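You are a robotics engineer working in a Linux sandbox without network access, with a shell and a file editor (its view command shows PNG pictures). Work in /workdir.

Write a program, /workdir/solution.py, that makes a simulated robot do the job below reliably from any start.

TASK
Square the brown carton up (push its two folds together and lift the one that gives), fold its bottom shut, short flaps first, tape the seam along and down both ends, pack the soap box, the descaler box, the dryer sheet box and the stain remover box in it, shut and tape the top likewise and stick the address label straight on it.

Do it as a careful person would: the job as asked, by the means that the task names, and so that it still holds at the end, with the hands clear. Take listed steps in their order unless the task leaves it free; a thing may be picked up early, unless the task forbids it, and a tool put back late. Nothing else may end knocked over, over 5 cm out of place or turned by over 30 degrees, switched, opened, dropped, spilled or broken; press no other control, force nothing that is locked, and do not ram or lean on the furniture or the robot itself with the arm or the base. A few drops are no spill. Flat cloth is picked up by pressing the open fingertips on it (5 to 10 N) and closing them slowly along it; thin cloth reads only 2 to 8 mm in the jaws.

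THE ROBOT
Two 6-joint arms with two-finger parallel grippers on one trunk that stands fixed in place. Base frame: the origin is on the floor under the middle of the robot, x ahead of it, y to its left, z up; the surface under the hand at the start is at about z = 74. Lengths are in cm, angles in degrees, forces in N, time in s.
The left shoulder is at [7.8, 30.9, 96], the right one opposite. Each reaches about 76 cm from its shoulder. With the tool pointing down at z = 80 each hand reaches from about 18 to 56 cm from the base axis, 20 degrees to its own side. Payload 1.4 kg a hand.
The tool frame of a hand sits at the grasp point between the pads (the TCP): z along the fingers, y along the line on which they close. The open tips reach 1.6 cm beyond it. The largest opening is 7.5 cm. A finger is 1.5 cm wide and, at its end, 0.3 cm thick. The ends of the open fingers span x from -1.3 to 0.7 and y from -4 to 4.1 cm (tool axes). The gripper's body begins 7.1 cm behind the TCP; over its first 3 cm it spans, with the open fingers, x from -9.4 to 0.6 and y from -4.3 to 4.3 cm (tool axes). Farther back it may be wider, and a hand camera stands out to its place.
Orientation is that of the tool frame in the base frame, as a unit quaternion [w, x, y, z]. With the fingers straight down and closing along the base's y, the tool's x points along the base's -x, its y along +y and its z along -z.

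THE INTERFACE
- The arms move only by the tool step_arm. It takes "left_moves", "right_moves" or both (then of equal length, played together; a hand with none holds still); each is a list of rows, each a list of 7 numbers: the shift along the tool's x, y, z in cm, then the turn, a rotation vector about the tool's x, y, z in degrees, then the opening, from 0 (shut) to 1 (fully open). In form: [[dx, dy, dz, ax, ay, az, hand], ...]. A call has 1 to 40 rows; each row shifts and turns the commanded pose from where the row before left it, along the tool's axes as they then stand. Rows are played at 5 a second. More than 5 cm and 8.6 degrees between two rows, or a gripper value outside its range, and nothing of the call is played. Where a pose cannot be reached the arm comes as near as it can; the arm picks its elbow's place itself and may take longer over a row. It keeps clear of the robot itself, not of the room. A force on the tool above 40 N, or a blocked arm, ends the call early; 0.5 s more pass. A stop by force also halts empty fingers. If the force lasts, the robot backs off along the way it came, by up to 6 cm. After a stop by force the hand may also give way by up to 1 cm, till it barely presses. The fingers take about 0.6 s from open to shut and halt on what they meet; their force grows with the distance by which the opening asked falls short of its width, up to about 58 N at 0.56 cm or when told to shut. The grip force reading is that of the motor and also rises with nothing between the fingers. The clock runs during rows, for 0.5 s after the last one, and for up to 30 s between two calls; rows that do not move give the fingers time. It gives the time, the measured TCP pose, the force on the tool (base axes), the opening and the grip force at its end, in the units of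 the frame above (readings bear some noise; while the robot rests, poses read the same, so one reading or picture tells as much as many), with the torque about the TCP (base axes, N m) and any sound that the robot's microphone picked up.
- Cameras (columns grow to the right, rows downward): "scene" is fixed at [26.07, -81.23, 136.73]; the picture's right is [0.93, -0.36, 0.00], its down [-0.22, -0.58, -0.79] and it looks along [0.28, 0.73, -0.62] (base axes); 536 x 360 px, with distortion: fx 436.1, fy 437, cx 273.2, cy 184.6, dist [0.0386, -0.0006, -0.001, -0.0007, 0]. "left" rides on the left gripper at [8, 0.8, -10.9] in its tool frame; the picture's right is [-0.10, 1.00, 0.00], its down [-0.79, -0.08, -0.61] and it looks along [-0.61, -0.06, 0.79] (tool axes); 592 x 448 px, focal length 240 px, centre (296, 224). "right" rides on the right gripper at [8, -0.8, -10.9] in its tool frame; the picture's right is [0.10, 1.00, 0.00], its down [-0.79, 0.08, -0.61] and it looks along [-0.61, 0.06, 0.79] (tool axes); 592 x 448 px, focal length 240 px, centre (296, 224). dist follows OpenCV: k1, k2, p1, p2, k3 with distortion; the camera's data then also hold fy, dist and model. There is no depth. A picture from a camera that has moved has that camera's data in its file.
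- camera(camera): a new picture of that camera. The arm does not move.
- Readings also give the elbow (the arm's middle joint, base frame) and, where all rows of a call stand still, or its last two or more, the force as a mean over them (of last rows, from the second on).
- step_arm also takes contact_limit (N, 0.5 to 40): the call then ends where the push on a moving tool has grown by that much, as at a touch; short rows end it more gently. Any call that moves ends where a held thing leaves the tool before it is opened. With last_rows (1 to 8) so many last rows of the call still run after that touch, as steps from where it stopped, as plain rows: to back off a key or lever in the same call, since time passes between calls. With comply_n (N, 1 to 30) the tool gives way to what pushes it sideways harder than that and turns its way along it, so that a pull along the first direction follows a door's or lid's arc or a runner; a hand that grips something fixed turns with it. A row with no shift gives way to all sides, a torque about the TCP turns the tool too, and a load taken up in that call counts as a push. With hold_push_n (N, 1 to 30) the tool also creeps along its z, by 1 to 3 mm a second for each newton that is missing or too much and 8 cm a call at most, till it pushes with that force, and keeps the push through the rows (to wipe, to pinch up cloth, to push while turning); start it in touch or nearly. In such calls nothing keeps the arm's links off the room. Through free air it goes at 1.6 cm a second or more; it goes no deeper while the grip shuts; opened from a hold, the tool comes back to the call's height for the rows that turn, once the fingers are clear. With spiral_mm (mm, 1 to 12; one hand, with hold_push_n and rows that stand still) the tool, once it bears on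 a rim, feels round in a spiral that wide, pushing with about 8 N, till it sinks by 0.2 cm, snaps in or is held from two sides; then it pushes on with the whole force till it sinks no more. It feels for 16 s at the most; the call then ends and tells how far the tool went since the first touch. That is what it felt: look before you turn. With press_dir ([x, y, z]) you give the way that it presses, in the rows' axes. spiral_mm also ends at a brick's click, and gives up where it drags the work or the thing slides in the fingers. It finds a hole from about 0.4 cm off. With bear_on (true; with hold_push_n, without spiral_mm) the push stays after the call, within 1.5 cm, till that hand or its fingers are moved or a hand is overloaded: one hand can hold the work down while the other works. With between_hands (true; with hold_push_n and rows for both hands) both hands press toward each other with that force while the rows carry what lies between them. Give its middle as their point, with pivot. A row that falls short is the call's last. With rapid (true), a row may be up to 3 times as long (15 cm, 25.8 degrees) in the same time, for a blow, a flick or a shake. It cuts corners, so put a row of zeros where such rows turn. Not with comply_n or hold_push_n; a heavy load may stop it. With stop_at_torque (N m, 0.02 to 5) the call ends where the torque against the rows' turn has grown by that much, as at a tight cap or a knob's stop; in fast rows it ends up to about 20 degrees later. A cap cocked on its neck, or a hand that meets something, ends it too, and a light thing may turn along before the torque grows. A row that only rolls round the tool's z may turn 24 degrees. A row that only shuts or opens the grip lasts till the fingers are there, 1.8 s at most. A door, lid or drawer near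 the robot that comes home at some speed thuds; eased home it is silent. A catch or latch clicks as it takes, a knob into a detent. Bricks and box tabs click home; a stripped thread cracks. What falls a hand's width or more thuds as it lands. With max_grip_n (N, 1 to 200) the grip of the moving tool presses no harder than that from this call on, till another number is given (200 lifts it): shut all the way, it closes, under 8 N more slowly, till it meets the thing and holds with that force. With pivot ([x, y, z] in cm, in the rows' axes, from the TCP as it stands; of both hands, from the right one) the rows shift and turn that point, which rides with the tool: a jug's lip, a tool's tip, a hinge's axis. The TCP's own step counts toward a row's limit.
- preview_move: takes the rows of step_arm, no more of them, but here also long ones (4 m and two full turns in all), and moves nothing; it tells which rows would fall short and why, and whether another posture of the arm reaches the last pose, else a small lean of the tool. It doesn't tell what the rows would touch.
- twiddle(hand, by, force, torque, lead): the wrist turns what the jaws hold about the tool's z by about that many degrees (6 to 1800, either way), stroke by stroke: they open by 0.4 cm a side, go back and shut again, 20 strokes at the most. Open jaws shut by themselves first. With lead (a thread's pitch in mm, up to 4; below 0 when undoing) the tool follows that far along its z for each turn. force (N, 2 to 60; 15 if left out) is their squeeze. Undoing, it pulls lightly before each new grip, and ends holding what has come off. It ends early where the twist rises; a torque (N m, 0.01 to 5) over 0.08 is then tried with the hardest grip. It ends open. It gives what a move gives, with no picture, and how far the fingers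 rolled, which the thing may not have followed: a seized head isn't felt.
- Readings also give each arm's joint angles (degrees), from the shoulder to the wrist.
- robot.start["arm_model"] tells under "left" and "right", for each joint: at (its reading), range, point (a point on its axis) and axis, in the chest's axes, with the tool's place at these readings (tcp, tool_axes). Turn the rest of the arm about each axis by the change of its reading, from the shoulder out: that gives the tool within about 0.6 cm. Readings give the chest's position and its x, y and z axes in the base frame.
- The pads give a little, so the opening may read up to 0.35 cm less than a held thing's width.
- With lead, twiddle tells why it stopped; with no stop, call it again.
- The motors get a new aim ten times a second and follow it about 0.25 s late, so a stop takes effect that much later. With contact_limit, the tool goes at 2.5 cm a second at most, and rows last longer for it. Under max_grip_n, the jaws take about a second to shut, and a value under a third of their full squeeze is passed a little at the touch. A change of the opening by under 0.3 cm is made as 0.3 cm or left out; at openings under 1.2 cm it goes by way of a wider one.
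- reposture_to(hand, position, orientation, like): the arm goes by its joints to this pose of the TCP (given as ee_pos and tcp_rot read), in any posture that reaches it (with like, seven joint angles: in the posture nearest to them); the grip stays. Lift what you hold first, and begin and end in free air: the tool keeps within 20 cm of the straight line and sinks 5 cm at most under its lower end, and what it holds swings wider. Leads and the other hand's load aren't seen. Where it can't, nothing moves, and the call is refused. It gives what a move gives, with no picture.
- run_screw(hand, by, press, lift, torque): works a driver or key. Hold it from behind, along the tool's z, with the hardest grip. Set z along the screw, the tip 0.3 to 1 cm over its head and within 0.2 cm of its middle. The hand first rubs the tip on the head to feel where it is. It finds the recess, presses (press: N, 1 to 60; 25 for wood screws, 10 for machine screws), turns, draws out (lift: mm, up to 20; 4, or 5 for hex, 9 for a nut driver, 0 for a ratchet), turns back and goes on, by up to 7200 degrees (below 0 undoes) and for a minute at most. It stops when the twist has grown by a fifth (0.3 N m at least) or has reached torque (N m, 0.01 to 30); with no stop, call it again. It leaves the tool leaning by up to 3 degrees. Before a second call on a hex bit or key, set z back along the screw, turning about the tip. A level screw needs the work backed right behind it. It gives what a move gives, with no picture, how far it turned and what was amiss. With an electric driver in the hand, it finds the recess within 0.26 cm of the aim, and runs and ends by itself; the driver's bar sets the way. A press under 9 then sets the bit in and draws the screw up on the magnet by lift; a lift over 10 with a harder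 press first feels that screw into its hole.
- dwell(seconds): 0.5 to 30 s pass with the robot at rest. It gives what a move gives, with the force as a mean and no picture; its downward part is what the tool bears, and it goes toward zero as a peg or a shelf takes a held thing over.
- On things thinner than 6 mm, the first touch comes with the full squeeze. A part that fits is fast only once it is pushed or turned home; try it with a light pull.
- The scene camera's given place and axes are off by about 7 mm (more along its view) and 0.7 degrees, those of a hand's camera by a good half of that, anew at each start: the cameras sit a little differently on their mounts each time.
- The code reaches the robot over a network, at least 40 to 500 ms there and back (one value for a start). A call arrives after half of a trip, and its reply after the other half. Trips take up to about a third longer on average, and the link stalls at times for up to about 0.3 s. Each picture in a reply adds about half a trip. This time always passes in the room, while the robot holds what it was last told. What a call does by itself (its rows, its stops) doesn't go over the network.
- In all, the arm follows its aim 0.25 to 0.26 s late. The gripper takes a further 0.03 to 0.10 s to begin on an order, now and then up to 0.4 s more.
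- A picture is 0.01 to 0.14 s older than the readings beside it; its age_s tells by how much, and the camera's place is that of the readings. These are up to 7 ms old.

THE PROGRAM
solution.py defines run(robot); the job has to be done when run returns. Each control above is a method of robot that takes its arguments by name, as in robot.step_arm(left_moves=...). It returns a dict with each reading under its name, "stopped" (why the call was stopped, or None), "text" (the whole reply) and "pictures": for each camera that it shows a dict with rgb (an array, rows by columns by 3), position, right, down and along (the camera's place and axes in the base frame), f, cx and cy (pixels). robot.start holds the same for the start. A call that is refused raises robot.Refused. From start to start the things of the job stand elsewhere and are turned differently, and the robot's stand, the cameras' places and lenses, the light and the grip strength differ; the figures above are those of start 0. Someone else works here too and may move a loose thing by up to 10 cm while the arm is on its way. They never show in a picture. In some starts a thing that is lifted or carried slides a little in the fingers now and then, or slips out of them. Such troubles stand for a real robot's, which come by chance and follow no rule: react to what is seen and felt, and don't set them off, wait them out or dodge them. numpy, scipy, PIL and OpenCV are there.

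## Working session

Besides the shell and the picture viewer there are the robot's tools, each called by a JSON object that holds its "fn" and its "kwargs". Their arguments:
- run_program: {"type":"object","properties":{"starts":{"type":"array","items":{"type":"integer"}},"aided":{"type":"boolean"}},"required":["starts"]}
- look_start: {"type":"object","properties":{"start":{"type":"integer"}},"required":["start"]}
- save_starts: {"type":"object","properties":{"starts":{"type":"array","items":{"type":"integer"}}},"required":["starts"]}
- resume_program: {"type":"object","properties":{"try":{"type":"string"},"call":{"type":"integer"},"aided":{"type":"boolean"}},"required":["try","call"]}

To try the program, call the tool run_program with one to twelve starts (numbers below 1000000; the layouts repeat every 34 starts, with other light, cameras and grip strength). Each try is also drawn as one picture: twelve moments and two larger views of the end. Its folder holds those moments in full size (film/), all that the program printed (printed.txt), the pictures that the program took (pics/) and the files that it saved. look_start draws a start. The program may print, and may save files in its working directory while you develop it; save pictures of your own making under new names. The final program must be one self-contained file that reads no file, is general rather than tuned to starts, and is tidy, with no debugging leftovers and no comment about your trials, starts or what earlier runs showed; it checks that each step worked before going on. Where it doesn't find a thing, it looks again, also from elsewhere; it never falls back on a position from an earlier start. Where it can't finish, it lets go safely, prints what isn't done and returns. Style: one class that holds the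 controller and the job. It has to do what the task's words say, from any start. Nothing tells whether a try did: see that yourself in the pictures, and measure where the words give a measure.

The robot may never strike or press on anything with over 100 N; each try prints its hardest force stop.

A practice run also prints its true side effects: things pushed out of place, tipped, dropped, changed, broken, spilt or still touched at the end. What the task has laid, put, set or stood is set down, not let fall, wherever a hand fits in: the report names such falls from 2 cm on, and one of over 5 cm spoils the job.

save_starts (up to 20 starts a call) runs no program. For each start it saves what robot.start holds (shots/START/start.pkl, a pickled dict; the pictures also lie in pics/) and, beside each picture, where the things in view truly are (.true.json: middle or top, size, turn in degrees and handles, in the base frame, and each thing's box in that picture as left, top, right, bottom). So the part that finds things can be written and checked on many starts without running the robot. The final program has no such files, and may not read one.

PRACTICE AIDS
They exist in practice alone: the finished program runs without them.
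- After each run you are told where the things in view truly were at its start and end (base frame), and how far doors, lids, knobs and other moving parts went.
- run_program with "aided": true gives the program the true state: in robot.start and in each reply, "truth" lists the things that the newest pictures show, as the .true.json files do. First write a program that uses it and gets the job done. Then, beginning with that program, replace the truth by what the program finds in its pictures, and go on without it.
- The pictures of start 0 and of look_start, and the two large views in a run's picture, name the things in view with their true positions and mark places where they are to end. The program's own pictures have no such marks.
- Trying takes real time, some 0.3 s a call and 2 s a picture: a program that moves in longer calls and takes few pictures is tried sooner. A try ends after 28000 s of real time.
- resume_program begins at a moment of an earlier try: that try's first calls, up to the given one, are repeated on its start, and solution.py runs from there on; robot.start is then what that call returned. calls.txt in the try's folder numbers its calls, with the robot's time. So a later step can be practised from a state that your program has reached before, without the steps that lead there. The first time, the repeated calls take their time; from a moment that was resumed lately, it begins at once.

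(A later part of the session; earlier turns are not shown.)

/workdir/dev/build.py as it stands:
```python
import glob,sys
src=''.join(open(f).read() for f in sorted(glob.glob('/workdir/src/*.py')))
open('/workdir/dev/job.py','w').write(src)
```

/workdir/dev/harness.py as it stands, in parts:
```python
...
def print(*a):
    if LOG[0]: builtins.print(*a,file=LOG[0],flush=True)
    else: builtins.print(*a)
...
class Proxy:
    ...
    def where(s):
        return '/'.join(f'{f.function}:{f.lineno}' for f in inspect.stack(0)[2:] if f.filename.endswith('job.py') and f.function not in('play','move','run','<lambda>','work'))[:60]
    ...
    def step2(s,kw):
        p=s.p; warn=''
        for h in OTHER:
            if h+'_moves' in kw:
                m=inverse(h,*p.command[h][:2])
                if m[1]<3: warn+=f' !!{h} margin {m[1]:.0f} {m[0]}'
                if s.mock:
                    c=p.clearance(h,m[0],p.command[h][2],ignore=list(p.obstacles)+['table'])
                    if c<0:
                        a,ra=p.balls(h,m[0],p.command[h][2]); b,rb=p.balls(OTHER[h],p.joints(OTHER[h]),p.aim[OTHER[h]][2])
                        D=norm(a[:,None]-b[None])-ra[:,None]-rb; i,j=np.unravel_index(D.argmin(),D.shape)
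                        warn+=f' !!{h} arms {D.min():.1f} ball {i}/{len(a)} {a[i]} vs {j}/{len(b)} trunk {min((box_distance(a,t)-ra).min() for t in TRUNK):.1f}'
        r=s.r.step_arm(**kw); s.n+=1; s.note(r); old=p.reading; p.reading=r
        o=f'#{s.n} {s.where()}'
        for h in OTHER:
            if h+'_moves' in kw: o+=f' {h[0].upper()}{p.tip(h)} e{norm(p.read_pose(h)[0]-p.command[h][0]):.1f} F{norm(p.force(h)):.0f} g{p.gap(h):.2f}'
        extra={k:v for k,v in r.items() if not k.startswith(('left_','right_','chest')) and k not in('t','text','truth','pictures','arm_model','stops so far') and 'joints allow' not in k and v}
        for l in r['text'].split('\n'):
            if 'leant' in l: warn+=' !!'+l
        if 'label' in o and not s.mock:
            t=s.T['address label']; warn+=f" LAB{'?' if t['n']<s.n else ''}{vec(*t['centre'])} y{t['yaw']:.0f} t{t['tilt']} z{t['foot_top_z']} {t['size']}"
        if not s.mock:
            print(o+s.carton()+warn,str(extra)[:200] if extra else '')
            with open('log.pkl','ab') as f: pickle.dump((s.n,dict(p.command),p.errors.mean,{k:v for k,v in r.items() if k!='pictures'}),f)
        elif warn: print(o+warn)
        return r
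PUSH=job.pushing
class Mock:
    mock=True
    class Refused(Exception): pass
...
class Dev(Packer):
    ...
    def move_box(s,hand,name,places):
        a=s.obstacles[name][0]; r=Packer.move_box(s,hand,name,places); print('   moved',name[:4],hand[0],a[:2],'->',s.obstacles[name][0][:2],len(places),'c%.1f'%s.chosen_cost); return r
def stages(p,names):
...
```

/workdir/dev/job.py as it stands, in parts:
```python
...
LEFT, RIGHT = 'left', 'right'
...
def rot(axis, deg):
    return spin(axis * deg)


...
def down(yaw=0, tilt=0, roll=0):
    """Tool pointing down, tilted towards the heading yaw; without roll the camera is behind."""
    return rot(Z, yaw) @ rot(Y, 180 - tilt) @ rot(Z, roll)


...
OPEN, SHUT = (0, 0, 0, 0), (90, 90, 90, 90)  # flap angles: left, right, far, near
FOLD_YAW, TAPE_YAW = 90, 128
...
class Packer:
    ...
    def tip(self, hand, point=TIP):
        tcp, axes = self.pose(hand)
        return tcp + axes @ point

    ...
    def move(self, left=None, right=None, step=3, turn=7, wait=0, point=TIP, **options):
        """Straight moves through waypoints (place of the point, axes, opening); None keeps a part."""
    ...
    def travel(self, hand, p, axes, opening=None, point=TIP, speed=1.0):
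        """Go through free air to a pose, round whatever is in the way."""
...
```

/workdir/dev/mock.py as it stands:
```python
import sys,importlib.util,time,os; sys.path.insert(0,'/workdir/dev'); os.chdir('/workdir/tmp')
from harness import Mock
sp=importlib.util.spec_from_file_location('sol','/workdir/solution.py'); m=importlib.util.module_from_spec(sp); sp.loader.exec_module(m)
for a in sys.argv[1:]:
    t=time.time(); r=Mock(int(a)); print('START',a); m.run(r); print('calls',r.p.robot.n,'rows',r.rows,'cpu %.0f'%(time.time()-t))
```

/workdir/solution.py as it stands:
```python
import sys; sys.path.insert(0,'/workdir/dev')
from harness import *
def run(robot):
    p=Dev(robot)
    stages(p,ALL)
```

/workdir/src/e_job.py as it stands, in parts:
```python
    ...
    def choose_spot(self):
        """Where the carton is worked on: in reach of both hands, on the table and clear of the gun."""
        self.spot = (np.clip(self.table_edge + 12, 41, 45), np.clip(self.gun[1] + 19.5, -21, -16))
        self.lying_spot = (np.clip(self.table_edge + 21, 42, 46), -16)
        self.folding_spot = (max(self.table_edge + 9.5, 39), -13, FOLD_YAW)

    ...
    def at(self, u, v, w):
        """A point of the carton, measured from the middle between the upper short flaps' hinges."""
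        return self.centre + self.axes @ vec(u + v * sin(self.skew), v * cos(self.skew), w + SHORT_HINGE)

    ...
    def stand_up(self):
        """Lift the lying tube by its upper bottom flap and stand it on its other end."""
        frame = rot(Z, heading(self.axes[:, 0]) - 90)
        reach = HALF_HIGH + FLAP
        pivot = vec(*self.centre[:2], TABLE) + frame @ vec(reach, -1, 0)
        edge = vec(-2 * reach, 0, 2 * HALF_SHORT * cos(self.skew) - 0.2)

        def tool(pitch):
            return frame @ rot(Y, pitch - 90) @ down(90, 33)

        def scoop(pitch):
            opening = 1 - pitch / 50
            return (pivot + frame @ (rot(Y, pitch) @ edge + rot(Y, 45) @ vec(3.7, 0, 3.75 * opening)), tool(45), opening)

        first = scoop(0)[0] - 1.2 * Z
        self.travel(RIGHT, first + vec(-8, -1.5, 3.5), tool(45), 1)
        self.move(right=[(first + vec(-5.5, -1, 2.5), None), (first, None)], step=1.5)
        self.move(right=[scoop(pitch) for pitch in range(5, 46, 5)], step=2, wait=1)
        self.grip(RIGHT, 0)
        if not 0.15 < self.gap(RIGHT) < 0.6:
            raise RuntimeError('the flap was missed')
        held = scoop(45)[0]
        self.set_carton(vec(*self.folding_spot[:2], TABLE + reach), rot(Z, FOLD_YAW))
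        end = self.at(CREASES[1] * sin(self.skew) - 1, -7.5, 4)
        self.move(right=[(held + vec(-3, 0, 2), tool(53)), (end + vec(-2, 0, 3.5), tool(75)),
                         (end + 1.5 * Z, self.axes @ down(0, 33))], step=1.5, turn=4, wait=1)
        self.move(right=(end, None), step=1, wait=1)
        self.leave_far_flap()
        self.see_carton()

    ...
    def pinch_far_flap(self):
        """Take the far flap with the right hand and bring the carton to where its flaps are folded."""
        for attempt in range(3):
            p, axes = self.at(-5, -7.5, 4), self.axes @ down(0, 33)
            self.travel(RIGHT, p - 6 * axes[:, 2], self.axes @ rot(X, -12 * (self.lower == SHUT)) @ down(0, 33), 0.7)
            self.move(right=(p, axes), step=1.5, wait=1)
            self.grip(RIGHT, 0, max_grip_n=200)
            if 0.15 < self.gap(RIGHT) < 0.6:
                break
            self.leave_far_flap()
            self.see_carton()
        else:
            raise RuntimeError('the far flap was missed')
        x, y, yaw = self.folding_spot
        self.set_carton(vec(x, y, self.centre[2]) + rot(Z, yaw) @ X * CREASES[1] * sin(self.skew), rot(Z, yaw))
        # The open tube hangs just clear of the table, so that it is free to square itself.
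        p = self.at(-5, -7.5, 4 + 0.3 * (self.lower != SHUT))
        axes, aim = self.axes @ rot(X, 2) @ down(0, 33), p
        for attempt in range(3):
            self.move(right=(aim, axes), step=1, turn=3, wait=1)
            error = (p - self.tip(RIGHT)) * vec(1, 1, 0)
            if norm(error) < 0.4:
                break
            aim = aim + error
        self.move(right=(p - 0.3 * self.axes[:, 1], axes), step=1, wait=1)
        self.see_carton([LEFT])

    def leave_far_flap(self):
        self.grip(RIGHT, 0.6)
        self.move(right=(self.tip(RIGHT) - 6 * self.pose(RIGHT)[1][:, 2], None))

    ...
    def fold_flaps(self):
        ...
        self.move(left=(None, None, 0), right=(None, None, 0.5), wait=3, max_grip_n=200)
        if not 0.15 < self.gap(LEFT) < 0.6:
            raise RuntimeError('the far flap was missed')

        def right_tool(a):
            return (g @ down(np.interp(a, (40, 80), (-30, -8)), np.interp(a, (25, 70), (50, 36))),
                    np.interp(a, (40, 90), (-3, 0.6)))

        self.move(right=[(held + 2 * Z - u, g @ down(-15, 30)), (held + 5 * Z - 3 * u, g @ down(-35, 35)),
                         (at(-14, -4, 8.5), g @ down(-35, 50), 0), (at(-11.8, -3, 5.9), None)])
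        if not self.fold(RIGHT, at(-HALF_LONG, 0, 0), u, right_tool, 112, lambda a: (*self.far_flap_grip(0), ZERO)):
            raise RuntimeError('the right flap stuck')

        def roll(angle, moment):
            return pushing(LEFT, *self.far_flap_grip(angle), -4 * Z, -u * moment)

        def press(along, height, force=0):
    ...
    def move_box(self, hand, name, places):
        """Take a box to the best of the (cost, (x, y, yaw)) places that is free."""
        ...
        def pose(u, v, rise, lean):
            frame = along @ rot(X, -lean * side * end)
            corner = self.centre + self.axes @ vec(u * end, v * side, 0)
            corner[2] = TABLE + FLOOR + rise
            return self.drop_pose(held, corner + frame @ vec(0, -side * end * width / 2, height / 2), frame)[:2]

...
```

```bash
cd /workdir; export OMP_NUM_THREADS=1 OPENBLAS_NUM_THREADS=1; python - <<'E'
import re
f='src/e_job.py'; s=open(f).read()
s=s.replace("self.folding_spot = (max(self.table_edge + 9.5, 39), -13, FOLD_YAW)","self.folding_spot = (max(self.table_edge + 9.2, 39), max(self.table_edge - 43, -13), FOLD_YAW)")
s=s.replace("self.travel(RIGHT, p - 6 * axes[:, 2], self.axes @ rot(X, -12 * (self.lower == SHUT)) @ down(0, 33), 0.7)","self.travel(RIGHT, p - 6 * axes[:, 2], self.axes @ rot(X, -18) @ down(0, 33), 0.7)")
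s=s.replace("self.move(right=(self.tip(RIGHT) - 6 * self.pose(RIGHT)[1][:, 2], None))","self.move(right=(self.tip(RIGHT) - 6 * self.pose(RIGHT)[1][:, 2], self.axes @ rot(X, -18) @ down(0, 33)))")
open(f,'w').write(s)
E
sed -i 's/p.aim\[OTHER\[h\]\]\[2\]/p.command[OTHER[h]][2]/' dev/harness.py
python dev/build.py; (timeout 550 python dev/mock.py 3 0 1 2 4 5 6 7 > tmp/ma.txt 2>&1 & timeout 550 python dev/mock.py 22 8 9 10 11 12 13 > tmp/mb.txt 2>&1; wait); cat tmp/ma.txt tmp/mb.txt | cut -c1-200
```

```text
START 3
   edge 25 spot [ 41.  -19.7] gun [ 51.9 -39.2  12.6] flat [42.4 -9.  74.5] 90
   moved soap l [29.6 16.2] -> [35.  0.] 68 c0.0
   moved desc l [44.7 35.2] -> [35.  0.] 67 c0.0
   moved drye l [46.5 22.9] -> [35.  0.] 62 c0.0
   moved stai l [57.9 13.4] -> [35.  0.] 69 c0.0
calls 370 rows 3303 cpu 29
START 0
   edge 30 spot [ 42. -21.] gun [ 67.4 -54.3  -4.4] flat [ 52.2 -27.4  74.5] 90
   moved soap l [41.6  1.5] -> [41.  7.] 87 c0.2
   moved drye l [51.9  5.2] -> [53.  7.] 66 c0.5
   moved stai l [53.4 -5.3] -> [41. 25.] 79 c1.0
   chose gun_rest take_gun right cost 5.6 base [np.float64(5.24)]
   moved soap l [41.  7.] -> [41.  0.] 36 c0.0
   moved desc l [49.3 18.7] -> [41.  0.] 37 c0.0
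   moved drye l [53.  7.] -> [41.  0.] 43 c0.0
   moved stai l [41. 25.] -> [41.  0.] 44 c0.0
calls 398 rows 3468 cpu 37
START 1
   edge 25 spot [ 41. -21.] gun [ 48.4 -62.4   8.3] flat [ 37.9 -32.1  74.5] 76
   moved soap l [32.   0.8] -> [35.  7.] 158 c0.2
   moved drye l [42.7 -4.9] -> [41. 16.] 112 c0.6
   moved stai l [60.8 -8. ] -> [53. 19.] 53 c0.8
   moved desc l [47.8  8.6] -> [35.  0.] 64 c0.0
   moved drye l [41. 16.] -> [35.  0.] 74 c0.0
   moved stai l [53. 19.] -> [35.  0.] 76 c0.0
calls 388 rows 3373 cpu 35
START 2
   edge 30 spot [ 42. -21.] gun [ 61.8 -44.4   3.8] flat [ 47.5 -11.1  74.5] 70
   moved soap l [37.3 10.6] -> [41. 31.] 108 c0.6
   moved stai l [68.1 -3.6] -> [53. 37.] 43 c1.3
   chose gun_rest take_gun right cost 4.5 base [np.float64(4.08)]
   moved soap l [41. 31.] -> [41.  0.] 43 c0.0
   moved drye l [46.7 20.6] -> [41.  0.] 43 c0.0
   moved stai l [53. 37.] -> [41.  0.] 44 c0.0
   moved desc l [66.3  7.9] -> [41.  0.] 42 c0.0
calls 390 rows 3443 cpu 31
START 4
   edge 25 spot [ 41. -21.] gun [ 53.6 -50.2  10. ] flat [ 41.3 -15.9  74.5] 70
   moved soap l [39.7  9.1] -> [41. 13.] 84 c0.1
   moved soap l [41. 13.] -> [35.  0.] 77 c0.0
   moved desc l [31.6 24. ] -> [35.  0.] 75 c0.0
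   moved drye l [43.8 24.2] -> [35.  0.] 76 c0.0
   chose plan_grasp take_box left cost 5.5 base [3.55]
   chose plan_grasp take_box left cost 5.5 base [3.55]
   moved stai l [60.3  6.7] -> [35.  0.] 78 c0.0
calls 382 rows 3285 cpu 28
START 5
   edge 30 spot [ 42. -21.] gun [ 58.6 -55.2  10. ] flat [ 43.5 -26.8  74.5] 94
   moved soap l [51.4  2. ] -> [47. 28.] 33 c1.7
   moved soap l [47. 28.] -> [47.  0.] 16 c1.0
   moved desc l [40.3  8.5] -> [41.  0.] 42 c0.0
   moved drye l [37.3 21.9] -> [41.  0.] 43 c0.0
   chose plan_grasp take_box left cost 5.8 base [5.8]
   chose plan_grasp take_box left cost 5.8 base [5.8]
   moved stai l [61.7  0.7] -> [41.  0.] 44 c0.0
calls 381 rows 3364 cpu 30
START 6
   edge 25 spot [ 41.  -17.2] gun [ 52.1 -36.7  26.5] flat [48.3 -9.3 74.5] 76
   chose need open_tube left cost 24.6 base [1.08]
   chose carry bring_to_work_spot left cost 12.8 base [2.8]
   moved soap l [45.5 37.3] -> [35.  3.] 52 c0.2
   moved desc l [35.2 30.3] -> [35.  3.] 51 c0.2
   moved drye l [32.4 17.2] -> [35.  3.] 53 c0.2
   moved stai l [46.7 24.9] -> [35.  3.] 58 c0.2
calls 371 rows 3260 cpu 28
START 7
   edge 20 spot [ 41. -21.] gun [ 47.1 -49.4   9.9] flat [ 37.4 -19.   74.5] 90
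   moved soap l [35.1  4.5] -> [29. 16.] 204 c0.4
   moved stai l [ 54.8 -13. ] -> [50. 28.] 189 c1.2
#47 travel:540/stand_up:925 R[ 26.8 -20.1  91. ] e0.0 F1 g0.30 !!right arms 20.2 ball 9/24 [ 19.9 -19.9 101. ] vs 3/24 trunk -0.4
   moved soap l [29. 16.] -> [35.  0.] 70 c0.0
   moved desc l [23.8  4.6] -> [29.  0.] 122 c0.0
   moved drye l [41.5 18.4] -> [29.  0.] 122 c0.0
   moved stai l [50. 28.] -> [29.  0.] 126 c0.0
calls 388 rows 3367 cpu 25
START 22
   edge 35 spot [ 45. -21.] gun [ 64.1 -56.9   3.8] flat [ 50.2 -22.1  74.5] 93
   moved drye l [42.9  5.3] -> [47. 13.] 97 c0.3
   moved desc l [56.   4.8] -> [56. 19.] 53 c0.4
#51 stand_up:934 R[51.5 -9.  96.7] e0.0 F0 g0.30 !!right margin 1 [ 17.7  52.4  29.6  86.8 -31.3 -69.2]
#60 pinch_far_flap:1017/fold_flaps:1072 R[ 51.5 -13.   95.4] e0.0 F0 g0.30 !!right margin 0 [ 12.8  50.9  35.2  87.6 -32.5 -74.7]
#61 pinch_far_flap:1022/fold_flaps:1072 R[ 51.8 -13.   95.5] e0.0 F0 g0.30 !!right margin -1 [ 12.8  52.7  31.8  89.2 -32.5 -74.8]
#70 fold:969/fold_left_flap:1060/fold_flaps:1076 L[49.6  2.1 97. ] e1.2 F1 g0.30 R[ 51.8 -13.   95.5] e1.3 F0 g0.30 !!right margin -1 [ 13.5  52.7  31.7  88.5 -34.7 -74.5]
#71 fold:969/fold_left_flap:1060/fold_flaps:1076 L[49.6  1.1 96.9] e1.1 F1 g0.30 R[ 51.8 -13.   95.5] e1.3 F0 g0.30 !!right margin -1 [ 13.5  52.7  31.7  88.5 -34.6 -74.6]
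#72 fold:969/fold_left_flap:1060/fold_flaps:1076 L[49.6  0.1 96.5] e1.0 F1 g0.30 R[ 51.8 -13.   95.5] e1.2 F0 g0.30 !!right margin -1 [ 13.5  52.7  31.7  88.6 -34.6 -74.6]
#73 fold:969/fold_left_flap:1060/fold_flaps:1076 L[49.6 -1.4 95.5] e1.0 F1 g0.30 R[ 51.8 -13.   95.4] e1.0 F0 g0.30 !!right margin -1 [ 13.4  53.4  32.1  88.8 -33.6 -74.6]
#74 fold:969/fold_left_flap:1060/fold_flaps:1076 L[49.  -2.5 94. ] e1.1 F1 g0.30 R[ 51.8 -13.   95.5] e0.8 F0 g0.30 !!right margin -1 [ 13.2  53.4  32.1  89.  -33.2 -74.7]
#75 fold:969/fold_left_flap:1060/fold_flaps:1076 L[47.7 -3.2 92.3] e1.3 F1 g0.30 R[ 51.8 -13.   95.5] e0.7 F0 g0.30 !!right margin -1 [ 12.9  53.4  32.1  89.2 -32.5 -74.7]
#76 fold:969/fold_left_flap:1060/fold_flaps:1076 L[47.2 -3.2 90.4] e1.6 F1 g0.30 R[ 51.8 -13.   95.4] e0.9 F0 g0.30 !!right margin -1 [ 12.7  53.4  32.2  89.5 -31.6 -74.9]
#77 fold:969/fold_left_flap:1060/fold_flaps:1076 L[47.2 -2.7 88.6] e1.9 F1 g0.30 R[ 51.8 -13.   95.5] e1.2 F0 g0.30 !!right margin -2 [ 12.5  53.4  32.2  89.8 -30.6 -75. ]
#78 fold:969/fold_left_flap:1060/fold_flaps:1076 L[47.2 -2.5 88.2] e2.0 F1 g0.30 R[ 51.8 -13.   95.5] e1.5 F0 g0.30 !!right margin -2 [ 12.4  53.4  32.2  90.  -30.  -75.1]
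#79 fold_left_flap:1061/fold_flaps:1076 L[44.   7.  98.2] e0.0 F1 g0.30 R[ 51.8 -13.   95.5] e0.0 F0 g0.30 !!right margin -1 [ 12.8  52.7  31.8  89.2 -32.5 -74.8]
#81 fold_flaps:1083 L[51.7 -0.7 95.5] e0.0 F1 g0.30 R[ 51.8 -13.   95.5] e0.0 F0 g0.30 !!right margin -1 [ 12.8  52.7  31.8  89.2 -32.5 -74.8]
   chose gun_rest take_gun right cost 4.9 base [np.float64(4.31)]
   moved soap l [40.  23.3] -> [44.  0.] 21 c0.0
   moved desc l [56. 19.] -> [44.  0.] 22 c0.0
   moved drye l [47. 13.] -> [44.  0.] 30 c0.0
#261 take_box:1393/move_box:1414/fetch:1485/pack:1536 R[ 69.  -18.8  84. ] e0.0 F0 g0.30 !!right margin 2 [  5.4  71.6  27.3  48.1 -26.7 -52.9]
   moved stai r [ 68.8 -19.2] -> [44.  0.] 30 c0.0
calls 388 rows 3420 cpu 37
START 8
   edge 30 spot [ 42. -21.] gun [ 60.6 -44.7  20.9] flat [ 46.5 -15.6  74.5] 118
   moved soap l [52.6 30.5] -> [41.  0.] 32 c0.0
   moved desc l [39.1 27.6] -> [41.  0.] 31 c0.0
   moved drye l [44.3 13.9] -> [41.  0.] 43 c0.0
   moved stai l [62.4 -6.6] -> [41.  0.] 44 c0.0
calls 372 rows 3290 cpu 30
START 9
   edge 35 spot [ 45.  -20.1] gun [ 66.6 -39.6  23.7] flat [ 48.7 -18.9  74.5] 112
   moved soap l [47.8  6.8] -> [50. 13.] 46 c0.2
#43 stand_up:934 R[51.5 -9.  96.7] e0.0 F1 g0.30 !!right margin 1 [ 17.7  52.4  29.6  86.8 -31.3 -69.2]
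#52 pinch_far_flap:1017/fold_flaps:1072 R[ 51.5 -13.   95.4] e0.0 F1 g0.30 !!right margin 0 [ 12.8  50.9  35.2  87.6 -32.5 -74.7]
#53 pinch_far_flap:1022/fold_flaps:1072 R[ 51.8 -13.   95.5] e0.0 F1 g0.30 !!right margin -1 [ 12.8  52.7  31.8  89.2 -32.5 -74.8]
#62 fold:969/fold_left_flap:1060/fold_flaps:1076 L[49.6  2.1 97. ] e1.2 F1 g0.30 R[ 51.8 -13.   95.4] e1.3 F1 g0.30 !!right margin -1 [ 13.5  52.7  31.7  88.5 -34.7 -74.5]
#63 fold:969/fold_left_flap:1060/fold_flaps:1076 L[49.6  1.1 96.9] e1.1 F1 g0.30 R[ 51.8 -13.   95.4] e1.3 F1 g0.30 !!right margin -1 [ 13.5  52.7  31.7  88.5 -34.6 -74.6]
#64 fold:969/fold_left_flap:1060/fold_flaps:1076 L[49.6  0.1 96.5] e1.0 F1 g0.30 R[ 51.8 -13.   95.4] e1.2 F1 g0.30 !!right margin -1 [ 13.5  52.7  31.7  88.6 -34.6 -74.6]
#65 fold:969/fold_left_flap:1060/fold_flaps:1076 L[49.6 -1.4 95.5] e1.0 F1 g0.30 R[ 51.8 -13.   95.4] e1.0 F1 g0.30 !!right margin -1 [ 13.4  53.4  32.1  88.8 -33.6 -74.6]
#66 fold:969/fold_left_flap:1060/fold_flaps:1076 L[49.  -2.5 94. ] e1.1 F1 g0.30 R[ 51.8 -13.   95.4] e0.8 F1 g0.30 !!right margin -1 [ 13.2  53.4  32.1  89.  -33.2 -74.7]
#67 fold:969/fold_left_flap:1060/fold_flaps:1076 L[47.7 -3.2 92.3] e1.3 F1 g0.30 R[ 51.8 -13.   95.5] e0.7 F1 g0.30 !!right margin -1 [ 12.9  53.4  32.1  89.2 -32.5 -74.7]
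#68 fold:969/fold_left_flap:1060/fold_flaps:1076 L[47.2 -3.2 90.4] e1.6 F1 g0.30 R[ 51.8 -13.   95.5] e0.9 F1 g0.30 !!right margin -1 [ 12.7  53.4  32.2  89.5 -31.6 -74.9]
#69 fold:969/fold_left_flap:1060/fold_flaps:1076 L[47.2 -2.7 88.6] e1.9 F1 g0.30 R[ 51.8 -13.   95.4] e1.2 F1 g0.30 !!right margin -2 [ 12.5  53.4  32.2  89.8 -30.6 -75. ]
#70 fold:969/fold_left_flap:1060/fold_flaps:1076 L[47.2 -2.5 88.2] e2.0 F1 g0.30 R[ 51.8 -13.   95.4] e1.5 F1 g0.30 !!right margin -2 [ 12.4  53.4  32.2  90.  -30.  -75.1]
#71 fold_left_flap:1061/fold_flaps:1076 L[44.   7.  98.1] e0.0 F1 g0.30 R[ 51.8 -13.   95.4] e0.0 F1 g0.30 !!right margin -1 [ 12.8  52.7  31.8  89.2 -32.5 -74.8]
#73 fold_flaps:1083 L[51.7 -0.7 95.5] e0.0 F1 g0.30 R[ 51.8 -13.   95.5] e0.0 F1 g0.30 !!right margin -1 [ 12.8  52.7  31.8  89.2 -32.5 -74.8]
   chose gun_rest take_gun right cost 4.2 base [np.float64(3.86)]
   moved soap l [50. 13.] -> [44.  0.] 30 c0.0
   moved desc l [43.4 22.3] -> [44.  0.] 29 c0.0
   moved drye l [51.6 28. ] -> [44.  0.] 26 c0.0
   moved stai l [64.   2.1] -> [44.  0.] 30 c0.0
calls 381 rows 3409 cpu 35
START 10
   edge 25 spot [ 41. -21.] gun [ 53.6 -60.2  10. ] flat [ 39.3 -29.8  74.5] 79
   moved drye l [46.4  1.5] -> [47.  7.] 108 c0.2
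   moved soap l [34.7  1.4] -> [47. 16.] 83 c0.6
   chose plan_grasp take_box left cost 4.1 base [3.4]
   chose plan_grasp take_box left cost 4.1 base [3.4]
   moved stai l [61.4 -7.3] -> [35.  7.] 27 c1.8
   moved soap l [47. 16.] -> [32. -3.] 21 c1.1
   moved desc l [33.5 14.9] -> [32. -3.] 20 c1.0
   moved drye l [47.  7.] -> [44.  0.] 29 c0.0
   moved stai l [35.  7.] -> [35.  0.] 78 c0.0
calls 396 rows 3428 cpu 33
START 11
   edge 30 spot [ 42. -21.] gun [ 67.1 -58.9   8.8] flat [ 44.  -25.9  74.5] 95
   moved soap l [41.1  2. ] -> [38.  7.] 75 c0.5
   moved stai l [61.  -5.5] -> [56. 25.] 75 c0.9
   chose gun_rest take_gun right cost 5.2 base [np.float64(4.97)]
   moved soap l [38.  7.] -> [38.  0.] 20 c0.3
   moved desc l [47.1 18.9] -> [38.  0.] 20 c0.3
   moved drye l [49.2  6.7] -> [41.  0.] 43 c0.0
   moved stai l [56. 25.] -> [41.  0.] 44 c0.0
calls 389 rows 3419 cpu 34
START 12
   edge 35 spot [ 45. -21.] gun [ 61.6 -60.5  12.2] flat [ 52.4 -29.   74.5] 90
   moved soap l [44.9 -3.5] -> [56. 22.] 23 c0.9
   moved drye l [54.8  2.3] -> [41. 22.] 8 c1.7
#51 stand_up:934 R[51.5 -9.  96.7] e0.0 F0 g0.30 !!right margin 1 [ 17.7  52.4  29.6  86.8 -31.3 -69.2]
#60 pinch_far_flap:1017/fold_flaps:1072 R[ 51.5 -13.   95.5] e0.0 F0 g0.30 !!right margin 0 [ 12.8  50.9  35.2  87.6 -32.5 -74.7]
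#61 pinch_far_flap:1022/fold_flaps:1072 R[ 51.8 -13.   95.5] e0.0 F0 g0.30 !!right margin -1 [ 12.8  52.7  31.8  89.2 -32.5 -74.8]
#70 fold:969/fold_left_flap:1060/fold_flaps:1076 L[49.6  2.1 97. ] e1.2 F1 g0.30 R[ 51.8 -13.   95.5] e1.3 F0 g0.30 !!right margin -1 [ 13.5  52.7  31.7  88.5 -34.7 -74.5]
#71 fold:969/fold_left_flap:1060/fold_flaps:1076 L[49.6  1.1 96.9] e1.1 F1 g0.30 R[ 51.8 -13.   95.5] e1.3 F0 g0.30 !!right margin -1 [ 13.5  52.7  31.7  88.5 -34.6 -74.6]
#72 fold:969/fold_left_flap:1060/fold_flaps:1076 L[49.6  0.1 96.5] e1.0 F1 g0.30 R[ 51.8 -13.   95.5] e1.2 F0 g0.30 !!right margin -1 [ 13.5  52.7  31.7  88.6 -34.6 -74.6]
#73 fold:969/fold_left_flap:1060/fold_flaps:1076 L[49.6 -0.8 96. ] e1.0 F1 g0.30 R[ 51.8 -13.   95.5] e1.1 F0 g0.30 !!right margin -1 [ 13.4  52.7  31.7  88.6 -34.4 -74.6]
#74 fold:969/fold_left_flap:1060/fold_flaps:1076 L[49.6 -2.1 94.7] e1.1 F1 g0.30 R[ 51.8 -13.   95.5] e0.9 F0 g0.30 !!right margin -1 [ 13.3  53.4  32.1  88.9 -33.4 -74.7]
#75 fold:969/fold_left_flap:1060/fold_flaps:1076 L[48.3 -3.  93.1] e1.2 F1 g0.30 R[ 51.8 -13.   95.5] e0.7 F0 g0.30 !!right margin -1 [ 13.1  53.4  32.1  89.1 -32.8 -74.7]
#76 fold:969/fold_left_flap:1060/fold_flaps:1076 L[47.2 -3.3 91.2] e1.5 F1 g0.30 R[ 51.8 -13.   95.5] e0.8 F0 g0.30 !!right margin -1 [ 12.8  53.4  32.2  89.4 -32.  -74.8]
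#77 fold:969/fold_left_flap:1060/fold_flaps:1076 L[47.2 -3.  89.4] e1.8 F1 g0.30 R[ 51.8 -13.   95.5] e1.0 F0 g0.30 !!right margin -2 [ 12.6  53.4  32.2  89.7 -31.1 -75. ]
#78 fold:969/fold_left_flap:1060/fold_flaps:1076 L[47.2 -2.5 88.2] e2.0 F1 g0.30 R[ 51.8 -13.   95.5] e1.4 F0 g0.30 !!right margin -2 [ 12.4  53.4  32.2  89.9 -30.2 -75.1]
#79 fold_left_flap:1061/fold_flaps:1076 L[44.   7.  98.2] e0.0 F1 g0.30 R[ 51.8 -13.   95.5] e0.0 F0 g0.30 !!right margin -1 [ 12.8  52.7  31.8  89.2 -32.5 -74.8]
#81 fold_flaps:1083 L[51.7 -0.7 95.5] e0.0 F1 g0.30 R[ 51.8 -13.   95.5] e0.0 F0 g0.30 !!right margin -1 [ 12.8  52.7  31.8  89.2 -32.5 -74.8]
   chose gun_rest take_gun right cost 4.2 base [np.float64(3.83)]
   moved soap l [56. 22.] -> [44.  0.] 27 c0.0
   moved desc l [48.1 14.3] -> [44.  0.] 29 c0.0
   moved drye l [41. 22.] -> [44.  0.] 30 c0.0
   chose plan_grasp take_box right cost 10.7 base [5.34]
   chose plan_grasp take_box right cost 10.7 base [5.34]
   moved stai r [72.5 -8.1] -> [44.  0.] 30 c0.1
calls 389 rows 3482 cpu 32
START 13
   edge 30 spot [ 42. -21.] gun [ 54.5 -45.9   5.1] flat [ 47.4 -14.   74.5] 90
   moved soap l [39.9 11.5] -> [41. 16.] 181 c0.1
   moved desc l [54.6  8.6] -> [44. 28.] 130 c0.7
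   moved soap l [41. 16.] -> [41.  0.] 43 c0.0
   moved desc l [44. 28.] -> [41.  0.] 42 c0.0
   moved drye l [53.4 19.6] -> [41.  0.] 43 c0.0
#261 take_box:1393/move_box:1414/fetch:1485/pack:1536 R[65.7 -9.9 83.8] e0.0 F1 g0.30 !!right margin 3 [23.6 71.3 27.5 48.3 24.2 32.4]
   moved stai r [67.2 -9.9] -> [41.  0.] 44 c0.0
calls 387 rows 3352 cpu 34
```

```bash
cd /workdir; export OMP_NUM_THREADS=1 OPENBLAS_NUM_THREADS=1; python - <<'E'
f='dev/harness.py'; s=open(f).read()
s=s.replace("        elif warn: print(o+warn)\n","        elif warn:\n            key=s.where().split(':')[0]\n            if key!=getattr(s,'lastkey',''): print(o+warn)\n            s.lastkey=key\n")
s=s.replace("r=Packer.move_box(s,hand,name,places); print(","r=Packer.move_box(s,hand,name,places); (s.robot.mock and s.chosen_cost<2) or print(")
open(f,'w').write(s)
f='src/e_job.py'; s=open(f).read()
s=s.replace("p, axes = self.at(-5, -7.5, 4), self.axes @ down(0, 33)","p, axes = self.at(-5, -7.5, 3.3), self.axes @ down(0, 33)")
s=s.replace("self.travel(RIGHT, p - 6 * axes[:, 2], self.axes @ rot(X, -18)","self.travel(RIGHT, p - 7 * axes[:, 2], self.axes @ rot(X, -18)")
s=s.replace("p = self.at(-5, -7.5, 4 + 0.3 * (self.lower != SHUT))\n        axes, aim = self.axes @ rot(X, 2) @ down(0, 33), p","p = self.at(-5, -7.5, 3.3 + 0.3 * (self.lower != SHUT))\n        axes, aim = self.axes @ down(0, 33), p")
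s=s.replace("self.move(right=(self.tip(RIGHT) - 6 * self.pose(RIGHT)[1][:, 2], self.axes","self.move(right=(self.tip(RIGHT) - 7 * self.pose(RIGHT)[1][:, 2], self.axes")
s=s.replace("(end + 1.5 * Z, self.axes @ down(0, 33))], step=1.5","(end + 1.2 * Z, self.axes @ rot(X, -4) @ down(0, 33))], step=1.5")
s=s.replace("self.move(right=[(held + 2 * Z - u, g @ down(-15, 30)), (held + 5 * Z - 3 * u, g @ down(-35, 35)),","self.move(right=[(held + 2.5 * Z - u, g @ down(-15, 30)), (held + 5.5 * Z - 3 * u, g @ down(-35, 35)),")
open(f,'w').write(s)
E
python dev/build.py; (timeout 550 python dev/mock.py 22 14 15 16 17 > tmp/ma.txt 2>&1 & timeout 550 python dev/mock.py 3 18 19 20 21 > tmp/mb.txt 2>&1; wait); cat tmp/ma.txt tmp/mb.txt | grep -v '^calls' | cut -c1-170
```

```text
START 22
   edge 35 spot [ 45. -21.] gun [ 64.1 -56.9   3.8] flat [ 50.2 -22.1  74.5] 93
   chose gun_rest take_gun right cost 4.9 base [np.float64(4.31)]
#261 take_box:1393/move_box:1414/fetch:1485/pack:1536 R[ 69.  -18.8  84. ] e0.0 F0 g0.30 !!right margin 2 [  5.4  71.6  27.3  48.1 -26.7 -52.9]
START 14
   edge 30 spot [ 42. -21.] gun [ 53.3 -52.4  10.2] flat [ 49.  -22.4  74.5] 105
   chose plan_grasp take_box left cost 4.4 base [2.89]
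   chose plan_grasp take_box left cost 4.4 base [2.89]
#252 take_box:1393/move_box:1414/fetch:1485/pack:1536 L[66.4 -7.8 84.4] e0.0 F1 g0.30 !!left margin 1 [-31.3  76.5  26.   23.6  -0.3 -15.1]
START 15
   edge 20 spot [ 41. -21.] gun [ 50.1 -51.4   4.2] flat [ 42.9 -23.9  74.5] 112
   chose need open_tube right cost 5.7 base [3.8]
#27 open_tube:875/square_up:826 L[36.  -7.3 74.2] e16.3 F1 g0.30 R[ 50.  -41.2  74.3] e16.8 F1 g0.30 !!right margin 0 [-10.7  68.1  59.6  87.7 -37.6 -33.6]
#47 travel:540/stand_up:925 R[ 26.8 -20.1  91. ] e0.0 F1 g0.30 !!right arms 20.2 ball 9/24 [ 19.9 -19.9 101. ] vs 3/24 trunk -0.4
START 16
   edge 25 spot [ 41. -21.] gun [ 54.8 -42.6  23.1] flat [ 41.1 -13.4  74.5] 63
START 17
   edge 30 spot [ 42. -21.] gun [ 53.8 -51.3   8.4] flat [ 45.1 -21.9  74.5] 96
START 3
   edge 25 spot [ 41.  -19.7] gun [ 51.9 -39.2  12.6] flat [42.4 -9.  74.5] 90
START 18
   edge 30 spot [ 42. -21.] gun [ 61.4 -44.   14.8] flat [ 43.6 -12.   74.5] 100
START 19
   edge 35 spot [ 45. -21.] gun [ 62.3 -54.8  14.4] flat [ 52.4 -24.   74.5] 90
   moved drye l [51.3  6.1] -> [44. 28.] 16 c2.4
#34 open_tube:887/square_up:826 R[ 50.9 -41.2  87.2] e0.0 F1 g0.30 !!right margin 2 [-22.4  62.7  33.3  86.  -26.1 -21. ]
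   chose gun_rest take_gun right cost 4.1 base [np.float64(4.07)]
   chose plan_grasp take_box right cost 6.8 base [3.49]
   chose plan_grasp take_box right cost 6.8 base [3.49]
#261 take_box:1393/move_box:1414/fetch:1485/pack:1536 R[ 71.6 -18.8  84.4] e0.0 F1 g0.30 !!right margin -12 [17.8 81.  13.8 46.3 40.8 53.9]
START 20
   edge 25 spot [ 41. -21.] gun [ 58.6 -58.    6.2] flat [ 42.  -32.3  74.5] 82
   moved stai l [ 61.2 -13.8] -> [56. 22.] 22 c3.4
   chose gun_rest take_gun right cost 4.1 base [np.float64(3.97)]
START 21
   edge 25 spot [ 41. -21.] gun [ 53.6 -55.2  10. ] flat [ 45.6 -22.9  74.5] 98
```

```bash
cd /workdir; sed -i 's/np.clip(self.table_edge + 21, 42, 46)/np.clip(self.table_edge + 21, 43.5, 46)/' src/e_job.py; python dev/build.py
```

```text
(no output)
```

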